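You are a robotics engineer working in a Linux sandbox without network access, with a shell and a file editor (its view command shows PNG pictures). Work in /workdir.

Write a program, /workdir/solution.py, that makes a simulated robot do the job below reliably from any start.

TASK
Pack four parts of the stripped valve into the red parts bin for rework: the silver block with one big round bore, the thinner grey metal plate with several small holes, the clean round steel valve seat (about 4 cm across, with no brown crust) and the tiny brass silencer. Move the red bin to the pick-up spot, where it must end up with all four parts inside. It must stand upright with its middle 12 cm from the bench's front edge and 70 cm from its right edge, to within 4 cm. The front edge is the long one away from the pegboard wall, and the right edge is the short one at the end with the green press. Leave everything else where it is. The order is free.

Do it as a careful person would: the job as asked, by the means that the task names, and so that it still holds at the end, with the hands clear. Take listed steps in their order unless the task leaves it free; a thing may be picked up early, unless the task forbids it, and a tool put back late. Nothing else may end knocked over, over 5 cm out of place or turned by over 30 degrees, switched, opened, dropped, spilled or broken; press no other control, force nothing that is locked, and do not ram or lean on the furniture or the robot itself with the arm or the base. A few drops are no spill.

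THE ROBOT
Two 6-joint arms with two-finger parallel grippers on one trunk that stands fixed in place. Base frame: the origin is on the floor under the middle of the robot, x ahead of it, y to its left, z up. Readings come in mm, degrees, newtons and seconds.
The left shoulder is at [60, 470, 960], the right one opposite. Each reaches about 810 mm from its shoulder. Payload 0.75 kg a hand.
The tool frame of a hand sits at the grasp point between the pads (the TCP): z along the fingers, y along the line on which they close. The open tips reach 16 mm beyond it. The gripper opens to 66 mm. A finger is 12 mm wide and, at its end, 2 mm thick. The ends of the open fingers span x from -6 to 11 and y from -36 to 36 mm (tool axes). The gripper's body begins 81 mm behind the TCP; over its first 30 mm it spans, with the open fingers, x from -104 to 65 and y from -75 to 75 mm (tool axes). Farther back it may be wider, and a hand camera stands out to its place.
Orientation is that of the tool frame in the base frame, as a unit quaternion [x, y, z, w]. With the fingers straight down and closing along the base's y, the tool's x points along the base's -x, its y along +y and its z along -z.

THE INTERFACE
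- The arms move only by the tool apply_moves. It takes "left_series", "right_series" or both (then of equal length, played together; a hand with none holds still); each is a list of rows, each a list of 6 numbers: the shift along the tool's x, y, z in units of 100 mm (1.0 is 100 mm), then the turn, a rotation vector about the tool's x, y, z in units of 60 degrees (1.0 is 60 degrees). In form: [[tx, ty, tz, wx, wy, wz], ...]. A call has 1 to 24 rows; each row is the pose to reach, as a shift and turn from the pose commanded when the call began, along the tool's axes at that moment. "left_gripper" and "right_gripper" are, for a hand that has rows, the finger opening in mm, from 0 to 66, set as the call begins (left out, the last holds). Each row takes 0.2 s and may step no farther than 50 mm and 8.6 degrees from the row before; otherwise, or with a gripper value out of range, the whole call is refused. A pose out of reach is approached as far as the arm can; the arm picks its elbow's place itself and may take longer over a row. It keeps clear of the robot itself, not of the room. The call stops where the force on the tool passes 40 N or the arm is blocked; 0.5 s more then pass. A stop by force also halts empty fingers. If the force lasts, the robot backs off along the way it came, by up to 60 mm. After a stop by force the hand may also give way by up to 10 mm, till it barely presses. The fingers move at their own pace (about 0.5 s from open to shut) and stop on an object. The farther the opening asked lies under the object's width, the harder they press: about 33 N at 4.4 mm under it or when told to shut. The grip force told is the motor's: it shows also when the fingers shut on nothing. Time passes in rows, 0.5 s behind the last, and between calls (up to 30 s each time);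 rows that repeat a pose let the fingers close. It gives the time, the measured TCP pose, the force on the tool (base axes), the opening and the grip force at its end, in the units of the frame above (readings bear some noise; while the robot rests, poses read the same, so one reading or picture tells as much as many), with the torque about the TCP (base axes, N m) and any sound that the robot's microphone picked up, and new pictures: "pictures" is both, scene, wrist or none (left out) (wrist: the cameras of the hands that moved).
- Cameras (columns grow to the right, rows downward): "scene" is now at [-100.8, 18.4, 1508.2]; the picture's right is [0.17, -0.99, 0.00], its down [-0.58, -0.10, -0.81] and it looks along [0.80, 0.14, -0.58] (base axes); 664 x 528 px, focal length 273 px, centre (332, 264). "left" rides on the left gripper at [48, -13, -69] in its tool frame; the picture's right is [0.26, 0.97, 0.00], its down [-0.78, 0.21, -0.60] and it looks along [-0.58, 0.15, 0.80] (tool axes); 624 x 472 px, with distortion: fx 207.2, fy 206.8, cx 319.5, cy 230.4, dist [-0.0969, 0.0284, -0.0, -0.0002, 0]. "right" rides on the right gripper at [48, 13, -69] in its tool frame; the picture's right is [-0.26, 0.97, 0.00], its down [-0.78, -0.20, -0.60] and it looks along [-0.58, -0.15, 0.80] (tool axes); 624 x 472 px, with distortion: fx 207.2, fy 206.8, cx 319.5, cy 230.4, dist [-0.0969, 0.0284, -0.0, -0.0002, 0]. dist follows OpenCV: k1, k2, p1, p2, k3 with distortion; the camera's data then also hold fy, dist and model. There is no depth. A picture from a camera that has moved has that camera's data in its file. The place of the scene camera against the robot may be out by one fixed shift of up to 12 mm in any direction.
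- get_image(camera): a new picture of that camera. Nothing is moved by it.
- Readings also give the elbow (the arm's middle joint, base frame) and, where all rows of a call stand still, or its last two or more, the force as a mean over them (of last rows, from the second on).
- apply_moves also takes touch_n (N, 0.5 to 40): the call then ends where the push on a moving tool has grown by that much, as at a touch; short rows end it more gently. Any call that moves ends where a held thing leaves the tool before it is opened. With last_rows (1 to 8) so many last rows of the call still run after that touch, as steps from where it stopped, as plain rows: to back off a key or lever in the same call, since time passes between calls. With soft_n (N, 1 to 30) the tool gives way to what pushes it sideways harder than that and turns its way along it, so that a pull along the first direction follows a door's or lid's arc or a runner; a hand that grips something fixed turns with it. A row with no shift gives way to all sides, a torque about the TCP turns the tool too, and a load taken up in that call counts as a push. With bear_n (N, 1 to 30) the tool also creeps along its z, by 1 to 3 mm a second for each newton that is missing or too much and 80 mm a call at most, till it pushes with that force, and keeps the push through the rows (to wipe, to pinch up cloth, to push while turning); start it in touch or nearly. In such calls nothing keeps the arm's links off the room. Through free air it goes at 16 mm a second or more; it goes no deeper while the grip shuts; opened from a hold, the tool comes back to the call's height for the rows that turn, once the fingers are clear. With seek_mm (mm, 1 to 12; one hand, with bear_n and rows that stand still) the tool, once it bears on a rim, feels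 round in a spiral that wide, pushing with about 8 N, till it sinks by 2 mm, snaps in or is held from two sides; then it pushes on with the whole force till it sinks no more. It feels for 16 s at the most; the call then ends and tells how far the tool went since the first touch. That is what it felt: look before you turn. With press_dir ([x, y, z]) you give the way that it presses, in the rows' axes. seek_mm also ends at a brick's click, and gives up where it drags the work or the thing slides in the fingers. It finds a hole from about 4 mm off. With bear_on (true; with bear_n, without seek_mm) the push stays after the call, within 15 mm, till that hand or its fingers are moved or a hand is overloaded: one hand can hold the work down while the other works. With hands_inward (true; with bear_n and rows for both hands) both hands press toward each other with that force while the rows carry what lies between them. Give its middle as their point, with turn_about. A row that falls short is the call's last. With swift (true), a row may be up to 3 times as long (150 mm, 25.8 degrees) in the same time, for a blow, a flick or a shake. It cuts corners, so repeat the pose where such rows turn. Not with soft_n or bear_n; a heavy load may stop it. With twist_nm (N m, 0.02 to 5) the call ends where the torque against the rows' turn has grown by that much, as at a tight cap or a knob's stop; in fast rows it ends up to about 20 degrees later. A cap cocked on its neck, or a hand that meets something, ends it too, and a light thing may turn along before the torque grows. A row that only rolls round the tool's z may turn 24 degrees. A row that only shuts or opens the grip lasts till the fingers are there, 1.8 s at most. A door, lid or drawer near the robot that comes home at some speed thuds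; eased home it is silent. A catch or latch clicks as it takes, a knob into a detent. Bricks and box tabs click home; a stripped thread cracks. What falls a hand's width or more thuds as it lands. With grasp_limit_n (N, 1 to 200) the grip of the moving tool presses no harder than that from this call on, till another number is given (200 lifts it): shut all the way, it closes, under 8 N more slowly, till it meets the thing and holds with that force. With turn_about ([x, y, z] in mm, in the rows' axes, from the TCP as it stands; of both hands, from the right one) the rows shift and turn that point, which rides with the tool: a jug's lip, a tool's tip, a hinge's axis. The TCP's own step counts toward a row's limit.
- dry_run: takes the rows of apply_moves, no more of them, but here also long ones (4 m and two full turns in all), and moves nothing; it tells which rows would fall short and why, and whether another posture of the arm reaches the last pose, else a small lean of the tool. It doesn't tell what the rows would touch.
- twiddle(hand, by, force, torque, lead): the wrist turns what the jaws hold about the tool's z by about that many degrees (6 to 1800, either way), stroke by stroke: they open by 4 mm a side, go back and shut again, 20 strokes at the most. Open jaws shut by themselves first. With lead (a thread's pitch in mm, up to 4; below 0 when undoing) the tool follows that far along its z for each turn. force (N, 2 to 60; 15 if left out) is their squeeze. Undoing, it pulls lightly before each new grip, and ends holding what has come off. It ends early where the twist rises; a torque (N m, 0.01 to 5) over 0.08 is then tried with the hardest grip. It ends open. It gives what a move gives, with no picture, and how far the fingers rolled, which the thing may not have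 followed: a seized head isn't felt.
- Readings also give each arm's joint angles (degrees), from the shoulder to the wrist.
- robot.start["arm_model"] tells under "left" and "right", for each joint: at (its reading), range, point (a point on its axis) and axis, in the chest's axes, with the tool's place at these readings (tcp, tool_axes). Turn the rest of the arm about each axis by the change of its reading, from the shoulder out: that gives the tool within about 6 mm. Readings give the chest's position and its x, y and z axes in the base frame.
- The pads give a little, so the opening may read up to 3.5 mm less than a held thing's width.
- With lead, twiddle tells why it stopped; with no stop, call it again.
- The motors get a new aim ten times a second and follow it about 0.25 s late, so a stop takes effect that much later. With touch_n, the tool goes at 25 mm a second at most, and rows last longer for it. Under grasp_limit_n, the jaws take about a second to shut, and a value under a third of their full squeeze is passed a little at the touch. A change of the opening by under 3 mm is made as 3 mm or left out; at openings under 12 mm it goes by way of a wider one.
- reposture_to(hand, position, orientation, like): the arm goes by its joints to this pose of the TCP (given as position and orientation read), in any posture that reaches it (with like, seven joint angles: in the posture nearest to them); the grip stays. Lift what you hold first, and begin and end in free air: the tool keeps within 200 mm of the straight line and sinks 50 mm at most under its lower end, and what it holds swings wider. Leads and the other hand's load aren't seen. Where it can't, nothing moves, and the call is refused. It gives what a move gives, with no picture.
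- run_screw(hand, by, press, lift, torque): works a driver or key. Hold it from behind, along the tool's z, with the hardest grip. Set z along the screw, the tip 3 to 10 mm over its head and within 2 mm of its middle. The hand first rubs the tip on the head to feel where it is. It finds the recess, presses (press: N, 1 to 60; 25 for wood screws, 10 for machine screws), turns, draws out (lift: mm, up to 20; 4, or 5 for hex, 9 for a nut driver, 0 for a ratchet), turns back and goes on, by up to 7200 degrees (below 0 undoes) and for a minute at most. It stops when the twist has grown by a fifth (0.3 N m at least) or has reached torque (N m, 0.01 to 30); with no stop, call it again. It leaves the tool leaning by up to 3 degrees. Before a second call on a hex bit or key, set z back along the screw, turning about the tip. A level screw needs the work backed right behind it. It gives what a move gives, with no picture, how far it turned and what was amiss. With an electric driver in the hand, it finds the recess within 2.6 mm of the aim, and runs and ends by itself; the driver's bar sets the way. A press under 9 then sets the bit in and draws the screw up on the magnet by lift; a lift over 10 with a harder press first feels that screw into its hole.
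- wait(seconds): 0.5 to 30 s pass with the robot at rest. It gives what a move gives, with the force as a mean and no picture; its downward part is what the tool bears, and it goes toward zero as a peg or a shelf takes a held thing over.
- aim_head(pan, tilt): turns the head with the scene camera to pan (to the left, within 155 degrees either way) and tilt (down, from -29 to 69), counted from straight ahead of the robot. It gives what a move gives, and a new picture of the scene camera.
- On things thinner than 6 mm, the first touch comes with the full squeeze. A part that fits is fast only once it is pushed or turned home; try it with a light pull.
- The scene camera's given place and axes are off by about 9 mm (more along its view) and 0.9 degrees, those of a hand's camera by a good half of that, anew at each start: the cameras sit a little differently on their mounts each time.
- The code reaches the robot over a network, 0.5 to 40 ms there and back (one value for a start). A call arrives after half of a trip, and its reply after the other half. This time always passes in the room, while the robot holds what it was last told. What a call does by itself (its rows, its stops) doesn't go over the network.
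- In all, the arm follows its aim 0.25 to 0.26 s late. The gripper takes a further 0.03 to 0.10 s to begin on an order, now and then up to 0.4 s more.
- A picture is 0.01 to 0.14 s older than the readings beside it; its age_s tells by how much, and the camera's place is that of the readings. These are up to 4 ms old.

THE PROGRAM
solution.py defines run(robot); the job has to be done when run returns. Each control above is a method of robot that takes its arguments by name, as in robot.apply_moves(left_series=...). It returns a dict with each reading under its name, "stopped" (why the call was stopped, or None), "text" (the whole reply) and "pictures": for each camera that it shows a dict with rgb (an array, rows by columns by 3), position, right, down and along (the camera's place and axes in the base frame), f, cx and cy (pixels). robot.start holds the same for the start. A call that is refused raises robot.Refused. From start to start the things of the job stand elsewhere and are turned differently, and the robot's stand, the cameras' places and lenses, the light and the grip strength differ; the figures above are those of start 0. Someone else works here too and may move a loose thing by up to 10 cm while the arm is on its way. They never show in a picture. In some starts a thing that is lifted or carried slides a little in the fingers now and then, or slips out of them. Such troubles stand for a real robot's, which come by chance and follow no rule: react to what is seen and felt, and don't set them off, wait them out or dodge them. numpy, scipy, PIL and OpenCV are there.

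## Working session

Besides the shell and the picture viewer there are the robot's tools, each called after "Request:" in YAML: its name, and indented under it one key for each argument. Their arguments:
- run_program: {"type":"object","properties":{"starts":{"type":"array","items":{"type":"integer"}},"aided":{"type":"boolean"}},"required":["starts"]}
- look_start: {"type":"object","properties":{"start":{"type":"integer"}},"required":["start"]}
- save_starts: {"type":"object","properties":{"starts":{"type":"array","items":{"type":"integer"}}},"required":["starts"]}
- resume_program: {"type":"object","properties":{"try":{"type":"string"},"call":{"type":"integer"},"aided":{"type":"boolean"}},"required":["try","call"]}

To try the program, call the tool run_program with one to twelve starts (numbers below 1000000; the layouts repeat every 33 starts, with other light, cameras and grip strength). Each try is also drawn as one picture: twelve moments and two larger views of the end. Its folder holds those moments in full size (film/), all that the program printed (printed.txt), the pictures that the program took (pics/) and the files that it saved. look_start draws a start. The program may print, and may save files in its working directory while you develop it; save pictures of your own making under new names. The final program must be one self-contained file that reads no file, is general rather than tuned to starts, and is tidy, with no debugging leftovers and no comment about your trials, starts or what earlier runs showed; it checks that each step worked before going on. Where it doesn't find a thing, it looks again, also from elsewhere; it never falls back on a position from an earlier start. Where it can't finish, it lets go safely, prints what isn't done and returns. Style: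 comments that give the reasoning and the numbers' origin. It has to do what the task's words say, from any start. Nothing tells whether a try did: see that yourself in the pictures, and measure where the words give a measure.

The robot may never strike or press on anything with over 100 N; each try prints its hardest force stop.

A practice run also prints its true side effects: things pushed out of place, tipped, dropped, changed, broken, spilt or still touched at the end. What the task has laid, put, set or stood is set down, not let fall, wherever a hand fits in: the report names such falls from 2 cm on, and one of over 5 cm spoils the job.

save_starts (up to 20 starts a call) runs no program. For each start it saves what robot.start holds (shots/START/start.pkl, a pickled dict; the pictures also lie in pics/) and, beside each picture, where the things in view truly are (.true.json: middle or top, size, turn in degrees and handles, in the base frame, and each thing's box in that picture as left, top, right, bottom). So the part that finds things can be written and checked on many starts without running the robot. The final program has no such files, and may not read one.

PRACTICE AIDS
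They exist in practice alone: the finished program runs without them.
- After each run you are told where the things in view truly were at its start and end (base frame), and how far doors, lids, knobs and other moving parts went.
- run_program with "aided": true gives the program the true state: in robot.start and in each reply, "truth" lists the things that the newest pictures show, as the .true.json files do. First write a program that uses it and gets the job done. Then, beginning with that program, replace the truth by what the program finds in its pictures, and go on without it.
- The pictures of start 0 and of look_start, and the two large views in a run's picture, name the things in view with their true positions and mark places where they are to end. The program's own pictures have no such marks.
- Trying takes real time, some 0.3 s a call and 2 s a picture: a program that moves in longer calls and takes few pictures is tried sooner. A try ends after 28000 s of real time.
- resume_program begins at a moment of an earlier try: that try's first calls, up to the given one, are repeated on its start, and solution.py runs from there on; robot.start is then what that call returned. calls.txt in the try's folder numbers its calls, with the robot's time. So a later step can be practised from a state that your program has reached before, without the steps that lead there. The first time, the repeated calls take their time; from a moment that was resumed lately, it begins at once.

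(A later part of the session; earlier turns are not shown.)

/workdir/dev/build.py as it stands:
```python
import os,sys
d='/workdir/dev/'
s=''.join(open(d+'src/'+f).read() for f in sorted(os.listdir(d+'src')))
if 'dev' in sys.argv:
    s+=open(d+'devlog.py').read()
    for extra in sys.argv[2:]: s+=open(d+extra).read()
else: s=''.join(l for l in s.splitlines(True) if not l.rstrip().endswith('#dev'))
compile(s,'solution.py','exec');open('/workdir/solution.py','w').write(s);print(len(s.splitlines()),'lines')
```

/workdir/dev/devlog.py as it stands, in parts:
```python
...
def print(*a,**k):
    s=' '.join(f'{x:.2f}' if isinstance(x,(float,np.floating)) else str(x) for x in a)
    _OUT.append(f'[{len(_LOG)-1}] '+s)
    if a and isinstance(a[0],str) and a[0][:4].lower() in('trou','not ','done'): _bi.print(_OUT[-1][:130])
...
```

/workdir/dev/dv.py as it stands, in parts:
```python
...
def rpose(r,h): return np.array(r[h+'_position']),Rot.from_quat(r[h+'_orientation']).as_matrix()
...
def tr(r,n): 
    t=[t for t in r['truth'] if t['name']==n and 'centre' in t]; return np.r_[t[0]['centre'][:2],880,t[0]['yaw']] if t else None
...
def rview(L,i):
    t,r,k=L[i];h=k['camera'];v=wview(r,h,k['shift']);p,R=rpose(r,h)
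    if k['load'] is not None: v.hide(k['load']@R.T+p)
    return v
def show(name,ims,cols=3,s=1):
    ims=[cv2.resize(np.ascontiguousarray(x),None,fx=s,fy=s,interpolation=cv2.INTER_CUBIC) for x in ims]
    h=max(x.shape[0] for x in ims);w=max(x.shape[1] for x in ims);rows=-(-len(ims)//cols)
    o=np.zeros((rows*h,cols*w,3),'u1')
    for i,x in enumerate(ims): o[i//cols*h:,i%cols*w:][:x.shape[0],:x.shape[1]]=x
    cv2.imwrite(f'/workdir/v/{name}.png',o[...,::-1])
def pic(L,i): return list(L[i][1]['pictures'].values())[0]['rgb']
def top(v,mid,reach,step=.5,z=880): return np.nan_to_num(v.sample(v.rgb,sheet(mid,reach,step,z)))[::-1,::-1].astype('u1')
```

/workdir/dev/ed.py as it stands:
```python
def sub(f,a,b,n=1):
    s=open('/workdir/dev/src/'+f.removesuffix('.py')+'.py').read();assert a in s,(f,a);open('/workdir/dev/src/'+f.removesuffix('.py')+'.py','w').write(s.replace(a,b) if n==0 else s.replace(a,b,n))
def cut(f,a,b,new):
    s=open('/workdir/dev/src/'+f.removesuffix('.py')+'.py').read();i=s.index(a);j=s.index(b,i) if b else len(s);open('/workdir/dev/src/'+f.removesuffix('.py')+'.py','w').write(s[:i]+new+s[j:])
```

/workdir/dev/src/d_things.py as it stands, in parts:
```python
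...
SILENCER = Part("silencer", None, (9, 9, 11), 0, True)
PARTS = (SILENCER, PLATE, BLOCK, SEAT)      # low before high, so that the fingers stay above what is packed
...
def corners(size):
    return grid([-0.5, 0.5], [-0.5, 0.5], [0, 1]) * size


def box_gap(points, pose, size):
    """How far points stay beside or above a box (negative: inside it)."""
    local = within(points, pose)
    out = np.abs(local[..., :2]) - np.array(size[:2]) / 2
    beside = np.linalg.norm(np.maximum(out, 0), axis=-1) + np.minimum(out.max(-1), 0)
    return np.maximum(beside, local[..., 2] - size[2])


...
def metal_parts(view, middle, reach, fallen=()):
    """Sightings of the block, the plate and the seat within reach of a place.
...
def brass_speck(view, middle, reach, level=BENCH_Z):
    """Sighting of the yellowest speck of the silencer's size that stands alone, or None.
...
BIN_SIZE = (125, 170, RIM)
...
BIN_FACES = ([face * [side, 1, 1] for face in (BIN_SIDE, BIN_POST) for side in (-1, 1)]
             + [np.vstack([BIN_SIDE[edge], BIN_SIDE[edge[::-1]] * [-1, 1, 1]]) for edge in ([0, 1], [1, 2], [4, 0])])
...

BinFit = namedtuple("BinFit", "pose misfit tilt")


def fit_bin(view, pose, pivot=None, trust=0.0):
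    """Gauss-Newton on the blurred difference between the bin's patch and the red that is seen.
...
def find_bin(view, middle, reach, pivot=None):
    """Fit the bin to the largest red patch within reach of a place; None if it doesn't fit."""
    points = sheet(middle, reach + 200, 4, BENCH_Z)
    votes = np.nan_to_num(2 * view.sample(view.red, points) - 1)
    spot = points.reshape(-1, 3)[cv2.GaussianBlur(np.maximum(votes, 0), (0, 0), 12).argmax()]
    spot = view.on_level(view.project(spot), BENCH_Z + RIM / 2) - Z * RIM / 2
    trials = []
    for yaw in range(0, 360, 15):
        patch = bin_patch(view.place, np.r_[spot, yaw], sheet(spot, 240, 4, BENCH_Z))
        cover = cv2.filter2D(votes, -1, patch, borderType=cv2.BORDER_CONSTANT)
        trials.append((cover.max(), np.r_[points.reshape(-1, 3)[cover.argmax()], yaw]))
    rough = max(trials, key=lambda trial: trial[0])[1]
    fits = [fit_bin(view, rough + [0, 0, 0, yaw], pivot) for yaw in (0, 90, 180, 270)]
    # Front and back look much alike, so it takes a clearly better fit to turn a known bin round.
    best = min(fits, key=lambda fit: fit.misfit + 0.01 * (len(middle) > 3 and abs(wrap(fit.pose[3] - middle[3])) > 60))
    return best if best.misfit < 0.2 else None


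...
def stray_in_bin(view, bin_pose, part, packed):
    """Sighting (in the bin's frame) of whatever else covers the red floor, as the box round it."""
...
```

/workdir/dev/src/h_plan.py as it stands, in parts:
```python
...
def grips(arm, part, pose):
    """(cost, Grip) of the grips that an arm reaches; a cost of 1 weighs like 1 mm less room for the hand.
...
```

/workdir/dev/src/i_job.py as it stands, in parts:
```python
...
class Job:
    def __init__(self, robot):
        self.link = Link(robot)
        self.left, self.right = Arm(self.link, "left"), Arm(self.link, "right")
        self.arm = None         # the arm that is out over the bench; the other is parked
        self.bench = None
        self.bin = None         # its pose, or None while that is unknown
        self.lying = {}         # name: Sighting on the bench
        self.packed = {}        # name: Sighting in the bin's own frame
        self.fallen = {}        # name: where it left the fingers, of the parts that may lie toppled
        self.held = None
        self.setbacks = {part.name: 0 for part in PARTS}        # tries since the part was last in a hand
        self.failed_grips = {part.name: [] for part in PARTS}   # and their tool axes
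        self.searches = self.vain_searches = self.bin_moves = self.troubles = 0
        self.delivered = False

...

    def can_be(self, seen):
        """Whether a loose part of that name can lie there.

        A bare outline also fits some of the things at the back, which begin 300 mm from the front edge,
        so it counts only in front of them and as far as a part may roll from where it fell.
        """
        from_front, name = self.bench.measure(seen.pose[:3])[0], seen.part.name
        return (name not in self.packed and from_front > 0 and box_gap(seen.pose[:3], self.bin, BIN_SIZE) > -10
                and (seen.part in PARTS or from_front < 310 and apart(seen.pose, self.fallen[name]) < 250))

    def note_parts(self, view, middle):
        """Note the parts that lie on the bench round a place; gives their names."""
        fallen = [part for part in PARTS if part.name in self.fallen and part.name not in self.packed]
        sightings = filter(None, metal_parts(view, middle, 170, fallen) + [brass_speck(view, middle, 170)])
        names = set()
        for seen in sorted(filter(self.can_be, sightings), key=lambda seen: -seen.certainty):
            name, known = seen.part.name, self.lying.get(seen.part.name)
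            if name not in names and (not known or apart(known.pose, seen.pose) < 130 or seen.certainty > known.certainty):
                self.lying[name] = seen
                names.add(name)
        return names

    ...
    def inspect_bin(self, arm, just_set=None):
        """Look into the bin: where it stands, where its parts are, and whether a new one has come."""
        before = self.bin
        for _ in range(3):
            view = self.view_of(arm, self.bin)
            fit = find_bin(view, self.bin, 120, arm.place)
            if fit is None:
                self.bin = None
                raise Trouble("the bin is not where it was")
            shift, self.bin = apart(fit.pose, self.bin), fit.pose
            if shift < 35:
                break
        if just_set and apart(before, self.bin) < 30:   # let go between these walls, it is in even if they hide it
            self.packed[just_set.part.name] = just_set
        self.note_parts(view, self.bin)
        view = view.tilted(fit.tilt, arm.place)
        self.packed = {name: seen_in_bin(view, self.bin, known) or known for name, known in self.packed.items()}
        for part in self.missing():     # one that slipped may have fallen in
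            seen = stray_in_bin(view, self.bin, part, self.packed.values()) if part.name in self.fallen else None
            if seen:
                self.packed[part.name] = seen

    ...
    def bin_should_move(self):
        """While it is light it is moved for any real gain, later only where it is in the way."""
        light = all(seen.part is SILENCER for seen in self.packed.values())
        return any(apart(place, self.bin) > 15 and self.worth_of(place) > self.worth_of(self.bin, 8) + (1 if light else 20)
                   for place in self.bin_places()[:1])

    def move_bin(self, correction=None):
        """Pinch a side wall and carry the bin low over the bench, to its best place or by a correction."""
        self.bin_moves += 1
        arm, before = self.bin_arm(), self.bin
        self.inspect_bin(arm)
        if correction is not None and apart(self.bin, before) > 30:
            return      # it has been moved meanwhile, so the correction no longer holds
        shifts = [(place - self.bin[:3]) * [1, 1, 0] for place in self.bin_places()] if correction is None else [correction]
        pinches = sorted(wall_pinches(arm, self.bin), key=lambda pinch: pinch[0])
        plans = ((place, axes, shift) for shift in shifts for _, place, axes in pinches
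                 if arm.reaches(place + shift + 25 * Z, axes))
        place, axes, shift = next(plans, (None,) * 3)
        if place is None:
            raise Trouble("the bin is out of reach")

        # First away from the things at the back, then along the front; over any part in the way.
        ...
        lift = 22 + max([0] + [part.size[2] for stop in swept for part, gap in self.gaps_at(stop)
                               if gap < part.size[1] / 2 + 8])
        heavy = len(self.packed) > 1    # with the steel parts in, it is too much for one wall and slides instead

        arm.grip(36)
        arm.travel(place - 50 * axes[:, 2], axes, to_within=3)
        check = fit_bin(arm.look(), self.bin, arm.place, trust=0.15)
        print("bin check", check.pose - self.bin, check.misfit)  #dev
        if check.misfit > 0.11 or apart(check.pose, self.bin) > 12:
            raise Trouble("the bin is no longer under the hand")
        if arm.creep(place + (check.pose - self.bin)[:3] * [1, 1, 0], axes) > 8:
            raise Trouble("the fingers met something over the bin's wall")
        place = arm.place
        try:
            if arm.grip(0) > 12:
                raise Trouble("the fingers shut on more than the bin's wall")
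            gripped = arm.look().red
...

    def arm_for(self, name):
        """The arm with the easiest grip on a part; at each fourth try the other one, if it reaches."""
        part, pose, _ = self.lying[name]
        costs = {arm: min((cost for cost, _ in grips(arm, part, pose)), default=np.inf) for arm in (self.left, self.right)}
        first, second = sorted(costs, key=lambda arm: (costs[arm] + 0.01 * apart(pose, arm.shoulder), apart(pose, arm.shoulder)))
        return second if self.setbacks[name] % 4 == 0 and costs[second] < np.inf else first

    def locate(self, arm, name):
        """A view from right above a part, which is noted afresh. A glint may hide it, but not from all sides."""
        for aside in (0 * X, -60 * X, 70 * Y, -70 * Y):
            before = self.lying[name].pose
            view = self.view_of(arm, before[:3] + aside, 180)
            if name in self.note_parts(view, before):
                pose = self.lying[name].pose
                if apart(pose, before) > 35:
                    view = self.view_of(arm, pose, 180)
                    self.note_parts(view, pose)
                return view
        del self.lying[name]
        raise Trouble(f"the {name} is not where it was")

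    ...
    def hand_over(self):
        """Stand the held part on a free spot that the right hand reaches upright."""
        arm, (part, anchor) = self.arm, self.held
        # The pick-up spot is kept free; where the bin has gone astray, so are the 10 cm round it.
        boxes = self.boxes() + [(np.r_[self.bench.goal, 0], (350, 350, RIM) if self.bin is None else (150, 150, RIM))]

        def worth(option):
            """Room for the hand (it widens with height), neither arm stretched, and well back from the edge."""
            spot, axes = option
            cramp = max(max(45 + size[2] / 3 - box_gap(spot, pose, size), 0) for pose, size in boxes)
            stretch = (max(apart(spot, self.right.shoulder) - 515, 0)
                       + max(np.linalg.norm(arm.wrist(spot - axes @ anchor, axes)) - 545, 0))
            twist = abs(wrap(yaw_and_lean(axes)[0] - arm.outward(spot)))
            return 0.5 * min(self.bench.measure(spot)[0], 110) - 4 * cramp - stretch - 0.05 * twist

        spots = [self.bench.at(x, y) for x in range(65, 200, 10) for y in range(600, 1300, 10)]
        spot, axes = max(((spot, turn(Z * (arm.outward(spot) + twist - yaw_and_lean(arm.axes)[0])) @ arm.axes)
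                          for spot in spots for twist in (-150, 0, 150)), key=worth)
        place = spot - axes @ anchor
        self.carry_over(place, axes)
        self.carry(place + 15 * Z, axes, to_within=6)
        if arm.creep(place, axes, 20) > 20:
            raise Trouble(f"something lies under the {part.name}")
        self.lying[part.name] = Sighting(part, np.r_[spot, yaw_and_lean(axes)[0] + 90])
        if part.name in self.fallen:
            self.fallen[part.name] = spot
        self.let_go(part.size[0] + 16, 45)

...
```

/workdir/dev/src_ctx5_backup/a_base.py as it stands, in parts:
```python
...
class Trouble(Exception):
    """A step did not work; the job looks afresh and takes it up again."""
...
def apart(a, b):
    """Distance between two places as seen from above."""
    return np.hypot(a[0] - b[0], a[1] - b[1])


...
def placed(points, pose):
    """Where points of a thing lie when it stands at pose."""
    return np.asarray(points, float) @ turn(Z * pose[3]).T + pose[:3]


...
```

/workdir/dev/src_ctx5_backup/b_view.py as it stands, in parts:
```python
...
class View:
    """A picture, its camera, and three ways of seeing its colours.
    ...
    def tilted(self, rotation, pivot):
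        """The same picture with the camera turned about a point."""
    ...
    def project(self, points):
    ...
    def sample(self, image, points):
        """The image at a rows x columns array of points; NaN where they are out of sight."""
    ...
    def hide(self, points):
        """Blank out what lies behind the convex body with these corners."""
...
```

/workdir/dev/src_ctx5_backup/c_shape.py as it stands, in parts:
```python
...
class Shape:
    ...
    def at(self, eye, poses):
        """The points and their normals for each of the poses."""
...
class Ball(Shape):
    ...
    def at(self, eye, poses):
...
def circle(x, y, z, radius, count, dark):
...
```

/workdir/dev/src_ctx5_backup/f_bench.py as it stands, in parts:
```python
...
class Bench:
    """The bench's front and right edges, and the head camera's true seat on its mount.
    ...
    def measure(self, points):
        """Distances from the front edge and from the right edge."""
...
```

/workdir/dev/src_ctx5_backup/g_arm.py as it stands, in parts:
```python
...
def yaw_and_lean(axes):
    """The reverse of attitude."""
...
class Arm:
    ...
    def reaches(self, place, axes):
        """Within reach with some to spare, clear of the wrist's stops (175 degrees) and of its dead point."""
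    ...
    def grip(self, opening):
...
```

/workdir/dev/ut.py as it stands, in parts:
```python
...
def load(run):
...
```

View /workdir/v/a.png

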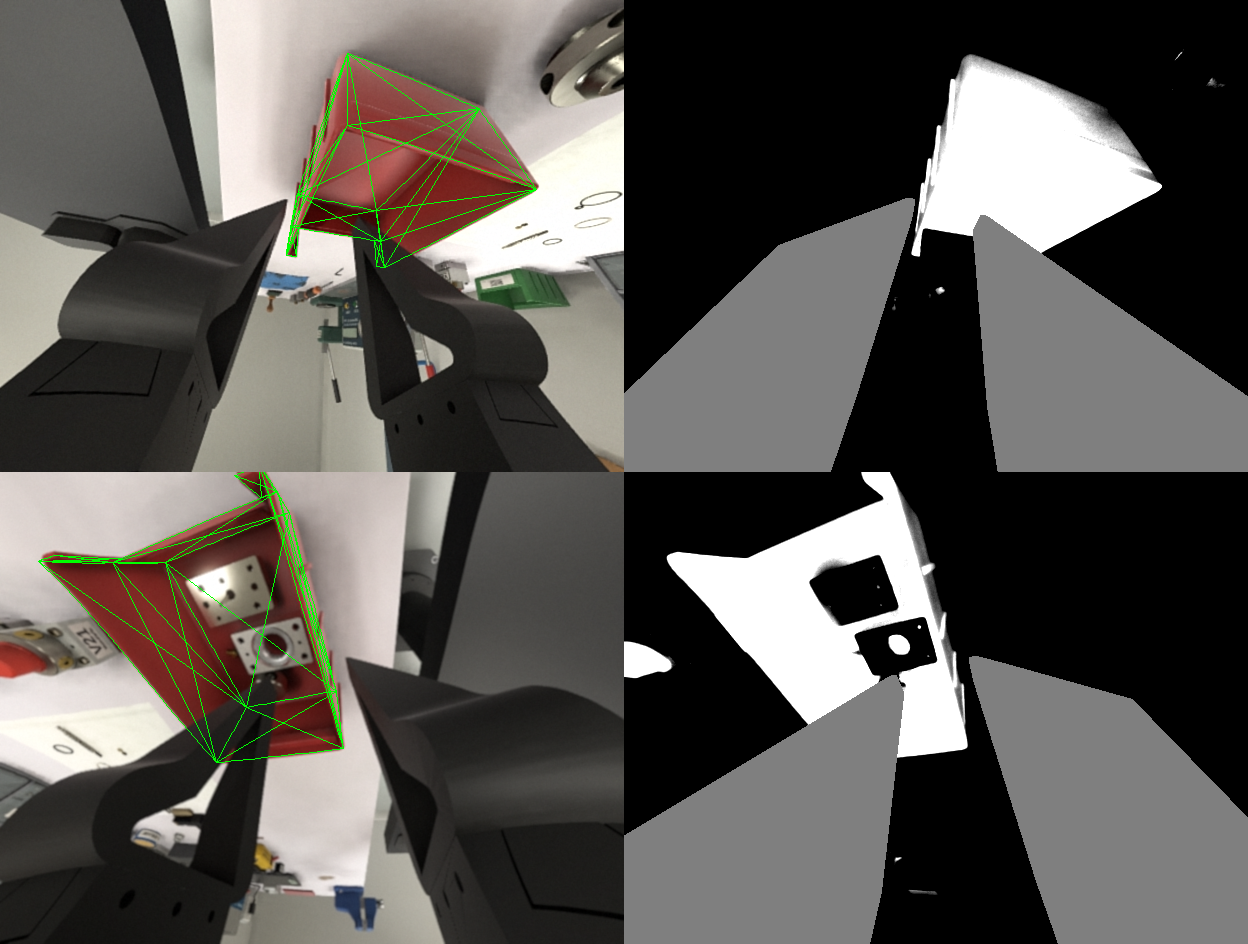

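```bash
cd /workdir/dev; grep -A8 -B3 "^\[234\]" ../runs/019_start27/out.txt | cut -c1-200; cat > t_b.py <<'EOF'
from dv import *
L=load('019_start27');ims=[]
for i in (234,272):
    v=rview(L,i);p,R=rpose(L[i][1],L[i][2]['camera']);n,an=L[i][2]['held'];part=[q for q in PARTS if q.name==n][0]
    v.hide(placed(corners(np.add(part.size,4)),np.r_[p+R@an,yaw_and_lean(R)[0]+90]))
    f=fit_bin(v,L[i][2]['bin'],p,0.15);im=pic(L,i).copy();w=v.tilted(f.tilt,p)
    for face in BIN_FACES:
        q=placed(face,f.pose);q=np.vstack([np.linspace(a,b,20) for a,b in zip(q,np.roll(q,1,0))]);cv2.polylines(im,[w.project(q).astype('i4')],True,(0,255,0),1)
    ims+=[im,np.dstack([np.nan_to_num(v.red,nan=.5)*255]*3).astype('u1')];print(f.misfit,L[i][2]['camera'])
show('a',ims,2,.8)
EOF
python t_b.py
```

```text
[228] sight plate [ 3.6 -1.5  1.6 -1.6] 0.84
[228] off [ 2.  -2.7 -2.4]
[229] width 38.40
[234] slid [ 0.3  0.6 -1.5] -1.44 0.59
[234] pack [  0. -40.   4.  90.] [ 0.7  7.5 -0.1 -0.6] 0.12 [ 0.4 -4.8  0. ]
[236] slid [ 0.1  0.7 -1.1] -1.64 0.65
[236] Trouble: the bin is no longer under the hand
[249] fetch plate (38, 61, 17) [323.7 -23.2 883.4 329.4] 0.97
[253] sight plate [ 9.1 -4.3 -3.  -1.2] 0.98
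[256] sight plate [  5.4  -1.1   1.  359.4] 0.97
[265] sight plate [ 3.9 -0.8 -0.2 -0.2] 0.75
[265] off [-1.  -3.   0.6]
[266] width 38.80
0.11981738 right
0.09343198 right
```

View /workdir/v/a.png

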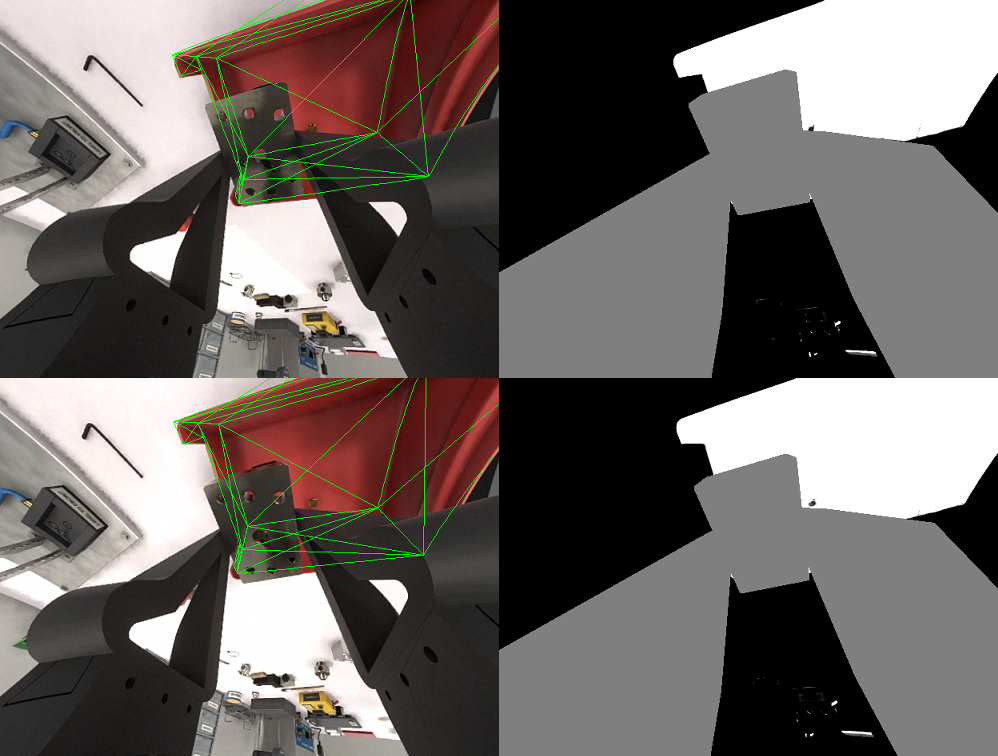

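```bash
cd /workdir/dev; cat > e.py <<'EOF'
from ed import *
sub('d_things','''BinFit = namedtuple("BinFit", "pose misfit tilt")
''','''BinFit = namedtuple("BinFit", "pose misfit tilt")
BAD_FIT = 0.19      # glare and hidden edges give a misfit of up to 0.12, a bin that is elsewhere 0.3 and more
''')
sub('d_things','best.misfit < 0.2 else','best.misfit < BAD_FIT else')
sub('i_job','misfit > 0.11','misfit > BAD_FIT',0)
sub('i_job','''        if correction is not None and apart(self.bin, before) > 30:
            return      # it has been moved meanwhile, so the correction no longer holds
''','''        if not (self.bin_should_move() if correction is None else apart(self.bin, before) < 30):
            return      # it stands otherwise than was thought, and the reason for this move no longer holds
''')
sub('i_job','''        self.held = None
        self.setbacks''','''        self.relayed = set()    # names of the parts that have been stood in the middle for the right hand
        self.held = None
        self.setbacks''')
cut('i_job','    def arm_for','    def locate','''    def arm_for(self, name):
        """The arm with the easiest grip on a part; at each fourth try the other one, if it reaches.

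        What has been stood in the middle is for the right hand, even if that has to lean.
        """
        part, pose, _ = self.lying[name]
        costs = {arm: min([1000] + [cost for cost, _ in grips(arm, part, pose)]) + 0.01 * apart(pose, arm.shoulder)
                 for arm in (self.left, self.right)}
        costs[self.left] += 20 * (name in self.relayed)
        first, second = sorted(costs, key=costs.get)
        return second if self.setbacks[name] % 4 == 0 and costs[second] < 1000 else first

''')
sub('i_job','''        if part.name in self.fallen:
            self.fallen[part.name] = spot
''','''        self.relayed.add(part.name)
        if part.name in self.fallen:
            self.fallen[part.name] = spot
''')
sub('i_job','for y in range(600, 1300, 10)]','for y in range(540, 1300, 10)]')
EOF
python e.py; sed -n '/def hand_over/,/def look_past/p' src/i_job.py; python - <<'EOF'
import sys; sys.path.insert(0,'/workdir/dev')
from dv import *
L=load('021_start63')
ims=[]
for i,(t,r,k) in enumerate(L):
    if 'measure_bench' in t and r.get('pictures'):
        v=View(r['pictures']['scene']);v.rgb=r['pictures']['scene']['rgb'].astype('f4')
        im=top(v,[480,-250],330,1.).copy()
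        for fr in (540,700):
            for ff in (65,120,190):
                x,y=300+ff,-900+fr;cv2.circle(im,(int(330-(y+250)),int(330-(x-480))),3,(0,255,0),-1)
        ims.append(im)
show('a',[ims[1],ims[-1]],2,1)
EOF
```

```text
    def hand_over(self):
        """Stand the held part on a free spot that the right hand reaches upright."""
        arm, (part, anchor) = self.arm, self.held
        # The pick-up spot is kept free; where the bin has gone astray, so are the 10 cm round it.
        boxes = self.boxes() + [(np.r_[self.bench.goal, 0], (350, 350, RIM) if self.bin is None else (150, 150, RIM))]

        def worth(option):
            """Room for the hand (it widens with height), neither arm stretched, and well back from the edge."""
            spot, axes = option
            cramp = max(max(45 + size[2] / 3 - box_gap(spot, pose, size), 0) for pose, size in boxes)
            stretch = (max(apart(spot, self.right.shoulder) - 515, 0)
                       + max(np.linalg.norm(arm.wrist(spot - axes @ anchor, axes)) - 545, 0))
            twist = abs(wrap(yaw_and_lean(axes)[0] - arm.outward(spot)))
            return 0.5 * min(self.bench.measure(spot)[0], 110) - 4 * cramp - stretch - 0.05 * twist

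        spots = [self.bench.at(x, y) for x in range(65, 200, 10) for y in range(540, 1300, 10)]
        spot, axes = max(((spot, turn(Z * (arm.outward(spot) + twist - yaw_and_lean(arm.axes)[0])) @ arm.axes)
                          for spot in spots for twist in (-150, 0, 150)), key=worth)
        place = spot - axes @ anchor
        self.carry_over(place, axes)
        self.carry(place + 15 * Z, axes, to_within=6)
        if arm.creep(place, axes, 20) > 20:
            raise Trouble(f"something lies under the {part.name}")
        self.lying[part.name] = Sighting(part, np.r_[spot, yaw_and_lean(axes)[0] + 90])
        self.relayed.add(part.name)
        if part.name in self.fallen:
            self.fallen[part.name] = spot
        self.let_go(part.size[0] + 16, 45)

    def look_past_load(self):
```

View /workdir/v/a.png

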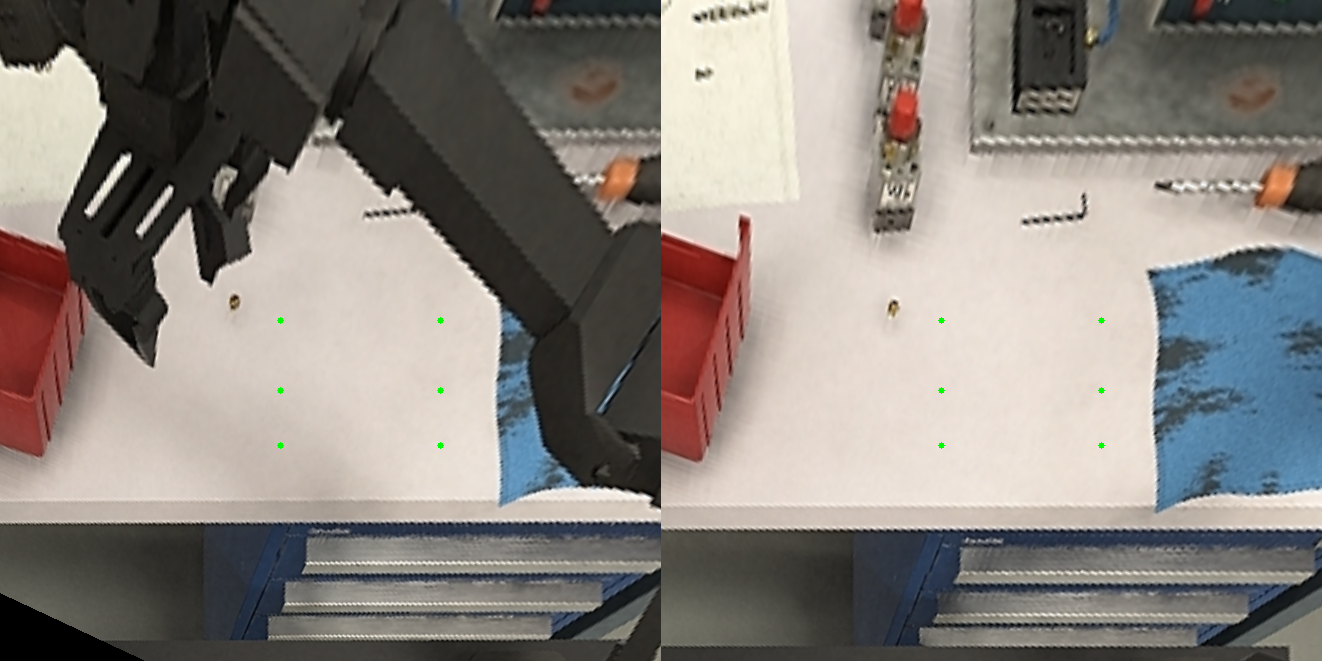

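```bash
cd /workdir/dev; cat > e.py <<'EOF'
from ed import *
sub('i_job','''            return 0.5 * min(self.bench.measure(spot)[0], 110) - 4 * cramp - stretch - 0.05 * twist
''','''            from_front, from_right = self.bench.measure(spot)
            detour = 15 * (from_right < 700)    # beyond the bin only if need be
            return 0.5 * min(from_front, 110) - 4 * cramp - stretch - 0.05 * twist - detour
''')
sub('i_job','''        spots = [self.bench.at(x, y) for x in range(65, 200, 10) for y in range(540, 1300, 10)]
''','''        # This strip of the bench holds only the job's own things; a rag lies to its right.
        spots = [self.bench.at(x, y) for x in range(65, 200, 10) for y in range(540, 1300, 10)]
''')
EOF
python e.py; cat > x_drop2.py <<'EOF'

LIMIT=16
_lp=Job.look_past_load
def _lp2(job):
    if not hasattr(job,'dropped'): job.dropped=set()
    n=job.held.part.name
    if n not in job.dropped:
        job.dropped.add(n);job.arm.grip(job.arm.opening+12);raise Trouble('DROP '+n)
    return _lp(job)
Job.look_past_load=_lp2
EOF
python build.py dev x_bin.py x_drop2.py
```

```text
1528 lines
```

Request:
run_program:
  starts: [63,36,40]
  aided: true

```text
start 63: the program ran to its end; ended at 768 s after 587 calls; force stops 0; side effects: none; picture: runs/022_start63/film.png
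truly, at the start (base frame, mm): valve seat middle [555.0, 192.0, 899.0], turned -133.0 degrees; rework bin top [436.0, 67.0, 884.0], turned 72.0 degrees; cylinder block middle [367.0, 279.0, 894.0], turned 126.0 degrees; manifold plate middle [515.0, 296.0, 888.0], turned -150.0 degrees; rework bin middle [436.0, 67.0, 920.0], turned 72.0 degrees; workbench top top [630.0, 150.0, 880.0], turned -90.0 degrees; blue rag middle [429.0, -543.0, 881.0], its own corners [[291.0, -426.0, 881.0], [307.0, -664.0, 881.0], [550.0, -652.0, 881.0], [535.0, -414.0, 882.0]], 100% lying open; test record slip middle [375.0, -716.0, 881.0], its own corners [[325.0, -682.0, 880.0], [325.0, -750.0, 880.0], [425.0, -750.0, 880.0], [425.0, -682.0, 880.0]], 100% lying open; cross screwdriver middle [605.0, -520.0, 895.0], turned 86.0 degrees; hex key middle [595.0, -320.0, 881.0], turned -85.0 degrees; ink pad middle [485.0, -745.0, 886.0], turned -88.0 degrees; test record slip middle [379.0, -788.0, 881.0], its own corners [[329.0, -754.0, 880.0], [329.0, -822.0, 880.0], [429.0, -822.0, 880.0], [429.0, -754.0, 880.0]], 100% lying open; bronze bush middle [595.0, -680.0, 912.0], slid to 0.0 (shut 0.0, open 10.0); stem guide block middle [595.0, -680.0, 895.0], turned -82.0 degrees
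truly, at the end (base frame, mm): valve seat middle [405.0, -105.0, 905.0], turned 57.0 degrees; rework bin top [419.0, -146.0, 884.0], turned 66.0 degrees; brass silencer middle [449.0, -109.0, 888.0], turned -54.0 degrees; cylinder block middle [400.0, -156.0, 898.0], turned 160.0 degrees; manifold plate middle [449.0, -164.0, 892.0], turned -27.0 degrees; rework bin middle [419.0, -146.0, 920.0], turned 66.0 degrees; workbench top top [630.0, 150.0, 880.0], turned -90.0 degrees; test record slip middle [375.0, -716.0, 881.0], its own corners [[325.0, -682.0, 880.0], [325.0, -750.0, 880.0], [425.0, -750.0, 880.0], [425.0, -682.0, 880.0]], 100% lying open; test record slip middle [379.0, -788.0, 881.0], its own corners [[329.0, -754.0, 880.0], [329.0, -822.0, 880.0], [429.0, -822.0, 880.0], [429.0, -754.0, 880.0]], 100% lying open; test record slip middle [375.0, -860.0, 881.0], its own corners [[325.0, -826.0, 880.0], [325.0, -894.0, 881.0], [425.0, -894.0, 880.0], [425.0, -826.0, 880.0]], 100% lying open; blue rag middle [429.0, -543.0, 881.0], its own corners [[291.0, -426.0, 881.0], [307.0, -664.0, 881.0], [550.0, -652.0, 881.0], [535.0, -414.0, 882.0]], 100% lying open; ink pad middle [485.0, -745.0, 886.0], turned -88.0 degrees; rubber stamp middle [490.0, -845.0, 918.0], turned -90.0 degrees
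truly, parts that move: bronze bush slides from 0 (shut) to 10 (open) mm: 0 at the start, 0 to 0 on the way, 0 at the end; vice screw bar turns from 0 (shut) to 200 (open) degrees: 0 at the start, 0 to 0 on the way, 0 at the end; vice jaw slides from 0 (shut) to 80 (open) mm: 0 at the start, 0 to 0 on the way, 0 at the end; gland nut turns from 0 (shut) to 360 (open) degrees: 0 at the start, 0 to 0 on the way, 0 at the end; clamp pad slides from 0 (shut) to 3 (open) mm: -0 at the start, -0 to -0 on the way, -0 at the end; clamp bar turns from -3 (shut) to 90 (open) degrees: 82 at the start, 82 to 82 on the way, 82 at the end; tester power switch turns from -25 (shut) to 25 (open) degrees: -25 at the start, -25 to -25 on the way, -25 at the end; coil tester switch turns from -25 (shut) to 25 (open) degrees: -25 at the start, -25 to -25 on the way, -25 at the end
[107] Trouble: DROP silencer
[160] Trouble: there is no way to get the fingers round the silencer
[162] Trouble: there is no way to get the fingers round the silencer
[164] Trouble: there is no way to get the fingers round the silencer
[225] Trouble: stopped in row 4 (right hand): the held thing left the tool; the commanded pose is now the measured one
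[295] Trouble: DROP plate
[412] Trouble: DROP block
[529] Trouble: DROP seat
[546] Trouble: there is no way to get the fingers round the silencer
[551] Trouble: there is no way to get the fingers round the silencer
[553] Trouble: there is no way to get the fingers round the silencer
[555] Trouble: there is no way to get the fingers round the silencer
[566] Trouble: there is no way to get the fingers round the silencer
[571] Trouble: there is no way to get the fingers round the silencer
[573] Trouble: there is no way to get the fingers round the silencer
[575] Trouble: there is no way to get the fingers round the silencer
[585] Trouble: there is no way to get the fingers round the silencer
[587] Not done: the silencer is not in the bin; the bin is not known to be at the pick-up spot.

start 36: the program ran to its end; ended at 550 s after 410 calls; force stops 0; side effects: none; picture: runs/022_start36/film.png
truly, at the start (base frame, mm): valve seat middle [464.0, 106.0, 899.0], turned 93.0 degrees; rework bin top [486.0, -3.0, 884.0], turned -97.0 degrees; cylinder block middle [503.0, 164.0, 894.0], turned 93.0 degrees; manifold plate middle [452.0, 305.0, 888.0], turned 10.0 degrees; rework bin middle [486.0, -3.0, 920.0], turned -97.0 degrees; workbench top top [630.0, 100.0, 880.0], turned -90.0 degrees; dust cap middle [605.0, -205.0, 948.0], turned -86.0 degrees; dispensing valve body middle [604.0, -205.0, 916.0], turned -86.0 degrees
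truly, at the end (base frame, mm): valve seat middle [483.0, -266.0, 902.0], turned -155.0 degrees; rework bin top [422.0, -250.0, 884.0], turned -89.0 degrees; cylinder block middle [433.0, -227.0, 898.0], turned 177.0 degrees; manifold plate middle [379.0, -251.0, 892.0], turned 3.0 degrees; rework bin middle [422.0, -250.0, 920.0], turned -89.0 degrees; workbench top top [630.0, 100.0, 880.0], turned -90.0 degrees; test record slip middle [375.0, -766.0, 881.0], its own corners [[325.0, -732.0, 880.0], [325.0, -800.0, 880.0], [425.0, -800.0, 880.0], [425.0, -732.0, 880.0]], 100% lying open; test record slip middle [379.0, -838.0, 881.0], its own corners [[329.0, -804.0, 880.0], [329.0, -872.0, 880.0], [429.0, -872.0, 880.0], [429.0, -804.0, 880.0]], 100% lying open; blue rag middle [429.0, -593.0, 881.0], its own corners [[291.0, -476.0, 881.0], [307.0, -714.0, 881.0], [550.0, -702.0, 881.0], [535.0, -464.0, 882.0]], 100% lying open; test record slip middle [375.0, -910.0, 881.0], its own corners [[325.0, -876.0, 880.0], [325.0, -944.0, 881.0], [425.0, -944.0, 880.0], [425.0, -876.0, 880.0]], 100% lying open; ink pad middle [485.0, -795.0, 886.0], turned -88.0 degrees; rubber stamp middle [490.0, -895.0, 918.0], turned -90.0 degrees
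truly, parts that move: vice jaw slides from 0 (shut) to 80 (open) mm: 0 at the start, 0 to 0 on the way, 0 at the end; gland nut turns from 0 (shut) to 360 (open) degrees: 0 at the start, 0 to 0 on the way, 0 at the end; coil tester switch turns from -25 (shut) to 25 (open) degrees: -25 at the start, -25 to -25 on the way, -25 at the end; measure button slides from 0 (shut) to 3 (open) mm: -0 at the start, -0 to -0 on the way, -0 at the end; gauge lifting lever turns from 0 (shut) to 48 (open) degrees: -0 at the start, -0 to -0 on the way, -0 at the end; clamp pad slides from 0 (shut) to 3 (open) mm: -0 at the start, -0 to -0 on the way, -0 at the end; clamp bar turns from -3 (shut) to 90 (open) degrees: 82 at the start, 82 to 82 on the way, 82 at the end; override button slides from 0 (shut) to 2 (open) mm: -0 at the start, -0 to -0 on the way, -0 at the end
[101] Trouble: DROP silencer
[214] Trouble: DROP plate
[290] Trouble: DROP block
[362] Trouble: DROP seat
[410] Done: the bin is at the pick-up spot with all four parts.

start 40: the program ran to its end; ended at 530 s after 399 calls; force stops 0; side effects: none; picture: runs/022_start40/film.png
truly, at the start (base frame, mm): valve seat middle [377.0, 91.0, 899.0], turned 159.0 degrees; rework bin top [371.0, -71.0, 884.0], turned -40.0 degrees; cylinder block middle [376.0, 170.0, 894.0], turned -29.0 degrees; manifold plate middle [459.0, 175.0, 888.0], turned 163.0 degrees; rework bin middle [371.0, -71.0, 920.0], turned -40.0 degrees; workbench top top [580.0, 50.0, 880.0], turned -90.0 degrees; dust cap middle [555.0, -255.0, 948.0], turned -86.0 degrees; dispensing valve body middle [554.0, -255.0, 916.0], turned -86.0 degrees; coil connector middle [609.0, 187.0, 891.0], turned -88.0 degrees
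truly, at the end (base frame, mm): valve seat middle [407.0, -299.0, 903.0], turned 57.0 degrees; cylinder block middle [368.0, -268.0, 898.0], turned -128.0 degrees; manifold plate middle [349.0, -330.0, 892.0], turned 51.0 degrees; rework bin middle [374.0, -301.0, 920.0], turned -40.0 degrees; workbench top top [580.0, 50.0, 880.0], turned -90.0 degrees; test record slip middle [325.0, -816.0, 881.0], its own corners [[275.0, -782.0, 880.0], [275.0, -850.0, 880.0], [375.0, -850.0, 880.0], [375.0, -782.0, 880.0]], 100% lying open; blue rag middle [379.0, -643.0, 881.0], its own corners [[241.0, -526.0, 881.0], [257.0, -764.0, 881.0], [500.0, -752.0, 881.0], [485.0, -514.0, 882.0]], 100% lying open; test record slip middle [329.0, -888.0, 881.0], its own corners [[279.0, -854.0, 880.0], [279.0, -922.0, 880.0], [379.0, -922.0, 880.0], [379.0, -854.0, 880.0]], 100% lying open; ink pad middle [435.0, -845.0, 886.0], turned -88.0 degrees; test record slip middle [325.0, -960.0, 881.0], its own corners [[275.0, -926.0, 880.0], [275.0, -994.0, 881.0], [375.0, -994.0, 880.0], [375.0, -926.0, 880.0]], 100% lying open; parts scale tare button middle [529.0, 655.0, 899.0], slid to -0.0 (shut 0.0, open 2.0); rubber stamp middle [440.0, -945.0, 918.0], turned -90.0 degrees; stem guide block middle [545.0, -780.0, 895.0], turned -82.0 degrees; cross screwdriver middle [555.0, -620.0, 895.0], turned 86.0 degrees; bronze bush middle [540.0, -865.0, 912.0], slid to 0.0 (shut 0.0, open 10.0)
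truly, parts that move: vice jaw slides from 0 (shut) to 80 (open) mm: 0 at the start, 0 to 0 on the way, 0 at the end; vice screw bar turns from 0 (shut) to 200 (open) degrees: 0 at the start, 0 to 0 on the way, 0 at the end; gland nut turns from 0 (shut) to 360 (open) degrees: 0 at the start, 0 to 0 on the way, 0 at the end; bronze bush slides from 0 (shut) to 10 (open) mm: 0 at the start, 0 to 0 on the way, 0 at the end; parts scale tare button slides from 0 (shut) to 2 (open) mm: -0 at the start, -0 to -0 on the way, -0 at the end; coil tester switch turns from -25 (shut) to 25 (open) degrees: -25 at the start, -25 to -25 on the way, -25 at the end; measure button slides from 0 (shut) to 3 (open) mm: -0 at the start, -0 to -0 on the way, -0 at the end; clamp pad slides from 0 (shut) to 3 (open) mm: -0 at the start, -0 to -0 on the way, -0 at the end
[47] Trouble: DROP silencer
[209] Trouble: DROP plate
[280] Trouble: DROP block
[352] Trouble: DROP seat
[399] Done: the bin is at the pick-up spot with all four parts.
```

```bash
cd /workdir/dev; grep -vE "sight|off |carry" ../runs/022_start63/out.txt | cut -c1-220 | head -60; python - <<'EOF'
import sys; sys.path.insert(0,'/workdir/dev')
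from dv import *
L=load('022_start63')
for i,(t,r,k) in enumerate(L):
    if 100<i<240 and r.get('pictures') and 'bin' in k: print(i,t,k['bin'],tr(r,'rework bin'),[x['centre'] for x in r['truth'] if 'silencer' in x['name']])
EOF
```

```text
[28] bin check [-3.9  2.6  1.3  0.2] 0.03
[69] fetch silencer (9, 9, 11) [ 485.1 -140.5  880.     0. ] 0.69
[101] width 9.30
[107] Trouble: DROP silencer
[119] bin check [ 4.6 -0.8 -0.2 -0.2] 0.02
[160] fetch silencer (9, 9, 11) [428.6 -81.9 880.    0. ] 0.42
[160] Trouble: there is no way to get the fingers round the silencer
[162] fetch silencer (9, 9, 11) [429.4 -82.1 880.    0. ] 0.44
[162] Trouble: there is no way to get the fingers round the silencer
[164] fetch silencer (9, 9, 11) [429.6 -81.7 880.    0. ] 0.44
[164] Trouble: there is no way to get the fingers round the silencer
[168] fetch plate (38, 61, 17) [507.5 301.1 877.9 208.6] 0.96
[185] width 37.80
[204] fetch plate (38, 61, 17) [379.9  18.3 887.6 213.2] 0.99
[223] width 37.80
[225] Trouble: stopped in row 4 (right hand): the held thing left the tool; the commanded pose is now the measured one
[234] fetch plate (38, 61, 17) [333.9 -23.6 884.3 290.8] 0.92
[253] width 39.30
[271] fetch plate (38, 61, 17) [ 407.5 -337.1  884.5  287.8] 0.96
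[288] width 37.80
[295] Trouble: DROP plate
[305] fetch block (38, 60, 29) [360.5 288.5 878.1 123.8] 0.93
[325] width 38.10
[344] fetch block (38, 60, 29) [366.8  25.9 881.7  31.4] 0.85
[371] width 38.50
[388] fetch block (38, 60, 29) [ 404.1 -345.7  882.5  288. ] 0.95
[406] width 38.10
[412] Trouble: DROP block
[422] fetch seat (36, 36, 39) [554.4 198.  865.6   0. ] 0.95
[441] width 36.10
[462] fetch seat (36, 36, 39) [391.6  20.1 885.    0. ] 0.96
[485] width 34.90
[502] fetch seat (36, 36, 39) [ 406.7 -347.   884.4    0. ] 0.90
[522] width 34.50
[529] Trouble: DROP seat
[546] fetch silencer (9, 9, 11) [444.7 -90.7 880.    0. ] 0.33
[546] Trouble: there is no way to get the fingers round the silencer
[551] fetch silencer (9, 9, 11) [444.  -90.7 880.    0. ] 0.46
[551] Trouble: there is no way to get the fingers round the silencer
[553] fetch silencer (9, 9, 11) [444.1 -91.4 880.    0. ] 0.50
[553] Trouble: there is no way to get the fingers round the silencer
[555] fetch silencer (9, 9, 11) [444.4 -90.3 880.    0. ] 0.42
[555] Trouble: there is no way to get the fingers round the silencer
[566] fetch silencer (9, 9, 11) [447.1 -90.4 880.    0. ] 0.36
[566] Trouble: there is no way to get the fingers round the silencer
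[571] fetch silencer (9, 9, 11) [444.2 -90.3 880.    0. ] 0.43
[571] Trouble: there is no way to get the fingers round the silencer
[573] fetch silencer (9, 9, 11) [444.3 -91.  880.    0. ] 0.44
[573] Trouble: there is no way to get the fingers round the silencer
[575] fetch silencer (9, 9, 11) [444.5 -90.6 880.    0. ] 0.41
[575] Trouble: there is no way to get the fingers round the silencer
[585] fetch silencer (9, 9, 11) [446.8 -90.6 880.    0. ] 0.32
[585] Trouble: there is no way to get the fingers round the silencer
[587] Not done: the silencer is not in the bin; the bin is not known to be at the pick-up spot.
[587] bench [ 289.3 -896.9  880.    -0. ] (array([  4.3,  -2.3, -14.9]), array([-0.7,  0.3, -0.2])) cams [-0.4 -1.3 -6.9] 0.87 [ 3.3 -3.2  7.9] 0.80
112 recover/inspect_bin/view_of/look [392.9 -16.6 876.6  67.4] [385. -25. 880.  70.] [[414.0, 13.0, 888.0]]
114 move_bin/inspect_bin/view_of/look [379.8 -22.7 884.6  66.9] [385. -25. 880.  70.] [[414.0, 13.0, 888.0]]
119 move_bin/look [377.5 -22.3 883.2  66.4] [385. -25. 880.  70.] [[414.0, 13.0, 888.0]]
133 move_bin/look [377.5 -22.3 883.2  66.4] [385. -25. 880.  70.] [[414.0, 12.0, 888.0]]
135 move_bin/look [377.5 -22.3 883.2  66.4] [385. -28. 880.  70.] [[413.0, 7.0, 911.0]]
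136 move_bin/look [377.5 -22.3 883.2  66.4] [385. -28. 880.  70.] [[413.0, 7.0, 911.0]]
138 move_bin/look [377.5 -22.3 883.2  66.4] [407. -26. 880.  70.] [[435.0, 9.0, 919.0]]
139 move_bin/look [377.5 -22.3 883.2  66.4] [407. -26. 880.  70.] [[435.0, 9.0, 919.0]]
141 move_bin/look [377.5 -22.3 883.2  66.4] [ 407. -140.  880.   70.] [[434.0, -105.0, 911.0]]
142 move_bin/look [377.5 -22.3 883.2  66.4] [ 407. -140.  880.   70.] [[434.0, -105.0, 911.0]]
158 move_bin/inspect_bin/view_of/look [ 401.  -135.4  883.2   66.4] [ 408. -138.  880.   71.] [[435.0, -101.0, 888.0]]
160 fetch/locate/view_of/look [ 403.  -133.4  883.7   68.2] [ 408. -138.  880.   71.] [[435.0, -101.0, 888.0]]
162 fetch/locate/view_of/look [ 403.  -133.4  883.7   68.2] [ 408. -138.  880.   71.] [[435.0, -101.0, 888.0]]
164 fetch/locate/view_of/look [ 403.  -133.4  883.7   68.2] [ 408. -138.  880.   71.] [[435.0, -101.0, 888.0]]
168 fetch/locate/view_of/look [ 403.  -133.4  883.7   68.2] [ 408. -138.  880.   71.] [[435.0, -101.0, 888.0]]
173 fetch/take/sight/look [ 403.  -133.4  883.7   68.2] [ 408. -138.  880.   71.] [[435.0, -101.0, 888.0]]
175 fetch/take/sight/look [ 403.  -133.4  883.7   68.2] [ 408. -138.  880.   71.] [[435.0, -101.0, 888.0]]
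184 fetch/take/sight/look [ 403.  -133.4  883.7   68.2] [ 408. -138.  880.   71.] [[435.0, -101.0, 888.0]]
204 fetch/locate/view_of/look [ 403.  -133.4  883.7   68.2] [ 408. -138.  880.   71.] [[435.0, -101.0, 888.0]]
209 fetch/take/sight/look [ 403.  -133.4  883.7   68.2] [ 408. -138.  880.   71.] []
212 fetch/take/sight/look [ 403.  -133.4  883.7   68.2] [ 408. -138.  880.   71.] []
222 fetch/take/sight/look [ 403.  -133.4  883.7   68.2] [ 407. -140.  880.   72.] []
230 recover/inspect_bin/view_of/look [ 403.  -133.4  883.7   68.2] [ 408. -140.  880.   72.] [[435.0, -102.0, 888.0]]
232 fetch/locate/view_of/look [ 403.2 -135.4  884.7   68.9] [ 408. -140.  880.   72.] [[435.0, -102.0, 888.0]]
234 fetch/locate/view_of/look [ 403.2 -135.4  884.7   68.9] [ 408. -140.  880.   72.] [[435.0, -102.0, 888.0]]
239 fetch/take/sight/look [ 403.2 -135.4  884.7   68.9] [ 408. -140.  880.   72.] []
```

```bash
cd /workdir/dev; cat > e.py <<'EOF'
from ed import *
cut('i_job','    def can_be','    def note_parts','''    def lies_loose(self, view, seen):
        """Whether a sighting can be of a part that lies on the bench.

        A view may be 25 mm off, so near the bin's walls the red round the part tells on which side it is.
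        A bare outline also fits some of the things at the back, which begin 300 mm from the front edge,
        so it counts only in front of them and as far as a part may roll from where it fell.
        """
        (part, pose, _), from_front = seen, self.bench.measure(seen.pose[:3])[0]
        red = view.sample(view.red, pose[:3] + circle(0, 0, 5, 0.6 * part.size[1] + 6, 24, False)[0][None])
        inside = (red > 0.5).sum() > (red < 0.5).sum() or box_gap(pose[:3], self.bin, BIN_SIZE) < -25
        return (part.name not in self.packed and from_front > 0 and not inside
                and (part in PARTS or from_front < 310 and apart(pose, self.fallen[part.name]) < 250))

''')
sub('i_job','''        sightings = filter(None, metal_parts(view, middle, 170, fallen) + [brass_speck(view, middle, 170)])
        names = set()
        for seen in sorted(filter(self.can_be, sightings), key=lambda seen: -seen.certainty):
''','''        sightings = metal_parts(view, middle, 170, fallen) + [brass_speck(view, middle, 170)]
        sightings = [seen for seen in sightings if seen and self.lies_loose(view, seen)]
        names = set()
        for seen in sorted(sightings, key=lambda seen: -seen.certainty):
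''')
sub('i_job','''        self.note_parts(view, self.bin)
        view = view.tilted(fit.tilt, arm.place)
''','''        view = view.tilted(fit.tilt, arm.place)
        self.note_parts(view, self.bin)
''')
EOF
python e.py; cat > t_in.py <<'EOF'
from dv import *
L=load('022_start63')
class R: start={}
J=Job(R);J.bench=Bench.__new__(Bench);J.bench.corner=np.array([289.3,-896.9,880,0]);J.fallen={'silencer':np.zeros(3)}
for i in (112,114,158,160,546):
    v=rview(L,i);p,Rr=rpose(L[i][1],'right');f=find_bin(v,L[i][2]['bin'],120,p);J.bin=f.pose
    for w in (v,v.tilted(f.tilt,p)):
        s=brass_speck(w,J.bin,170);print(i,s and s.pose,s and J.lies_loose(w,s),s and round(box_gap(s.pose[:3],J.bin,BIN_SIZE)),end=' | ')
    s=stray_in_bin(w,J.bin,SILENCER,[]);print(s and s.pose)
EOF
python t_in.py
```

```text
112 [409.7  36.  880.    0. ] False 4 | 112 [411.8  17.5 880.    0. ] False -12 | [ 45.8 -12.4   4.  -66.9]
114 [409.6  35.7 880.    0. ] False 3 | 114 [409.1  17.  880.    0. ] False -14 | [ 44.7 -11.8   4.  -66.4]
158 [431.8 -79.8 880.    0. ] False -2 | 158 [435.4 -94.2 880.    0. ] False -14 | [ 45.8 -12.9   4.  -68.3]
160 [428.7 -81.8 880.    0. ] False -8 | 160 [432.4 -91.  880.    0. ] False -15 | [ 46.4 -12.8   4.  -67.6]Traceback (most recent call last):
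  File "/workdir/dev/t_in.py", line 6, in <module>
    v=rview(L,i);p,Rr=rpose(L[i][1],'right');f=find_bin(v,L[i][2]['bin'],120,p);J.bin=f.pose
                                                                                      ^^^^^^
AttributeError: 'NoneType' object has no attribute 'pose'
```

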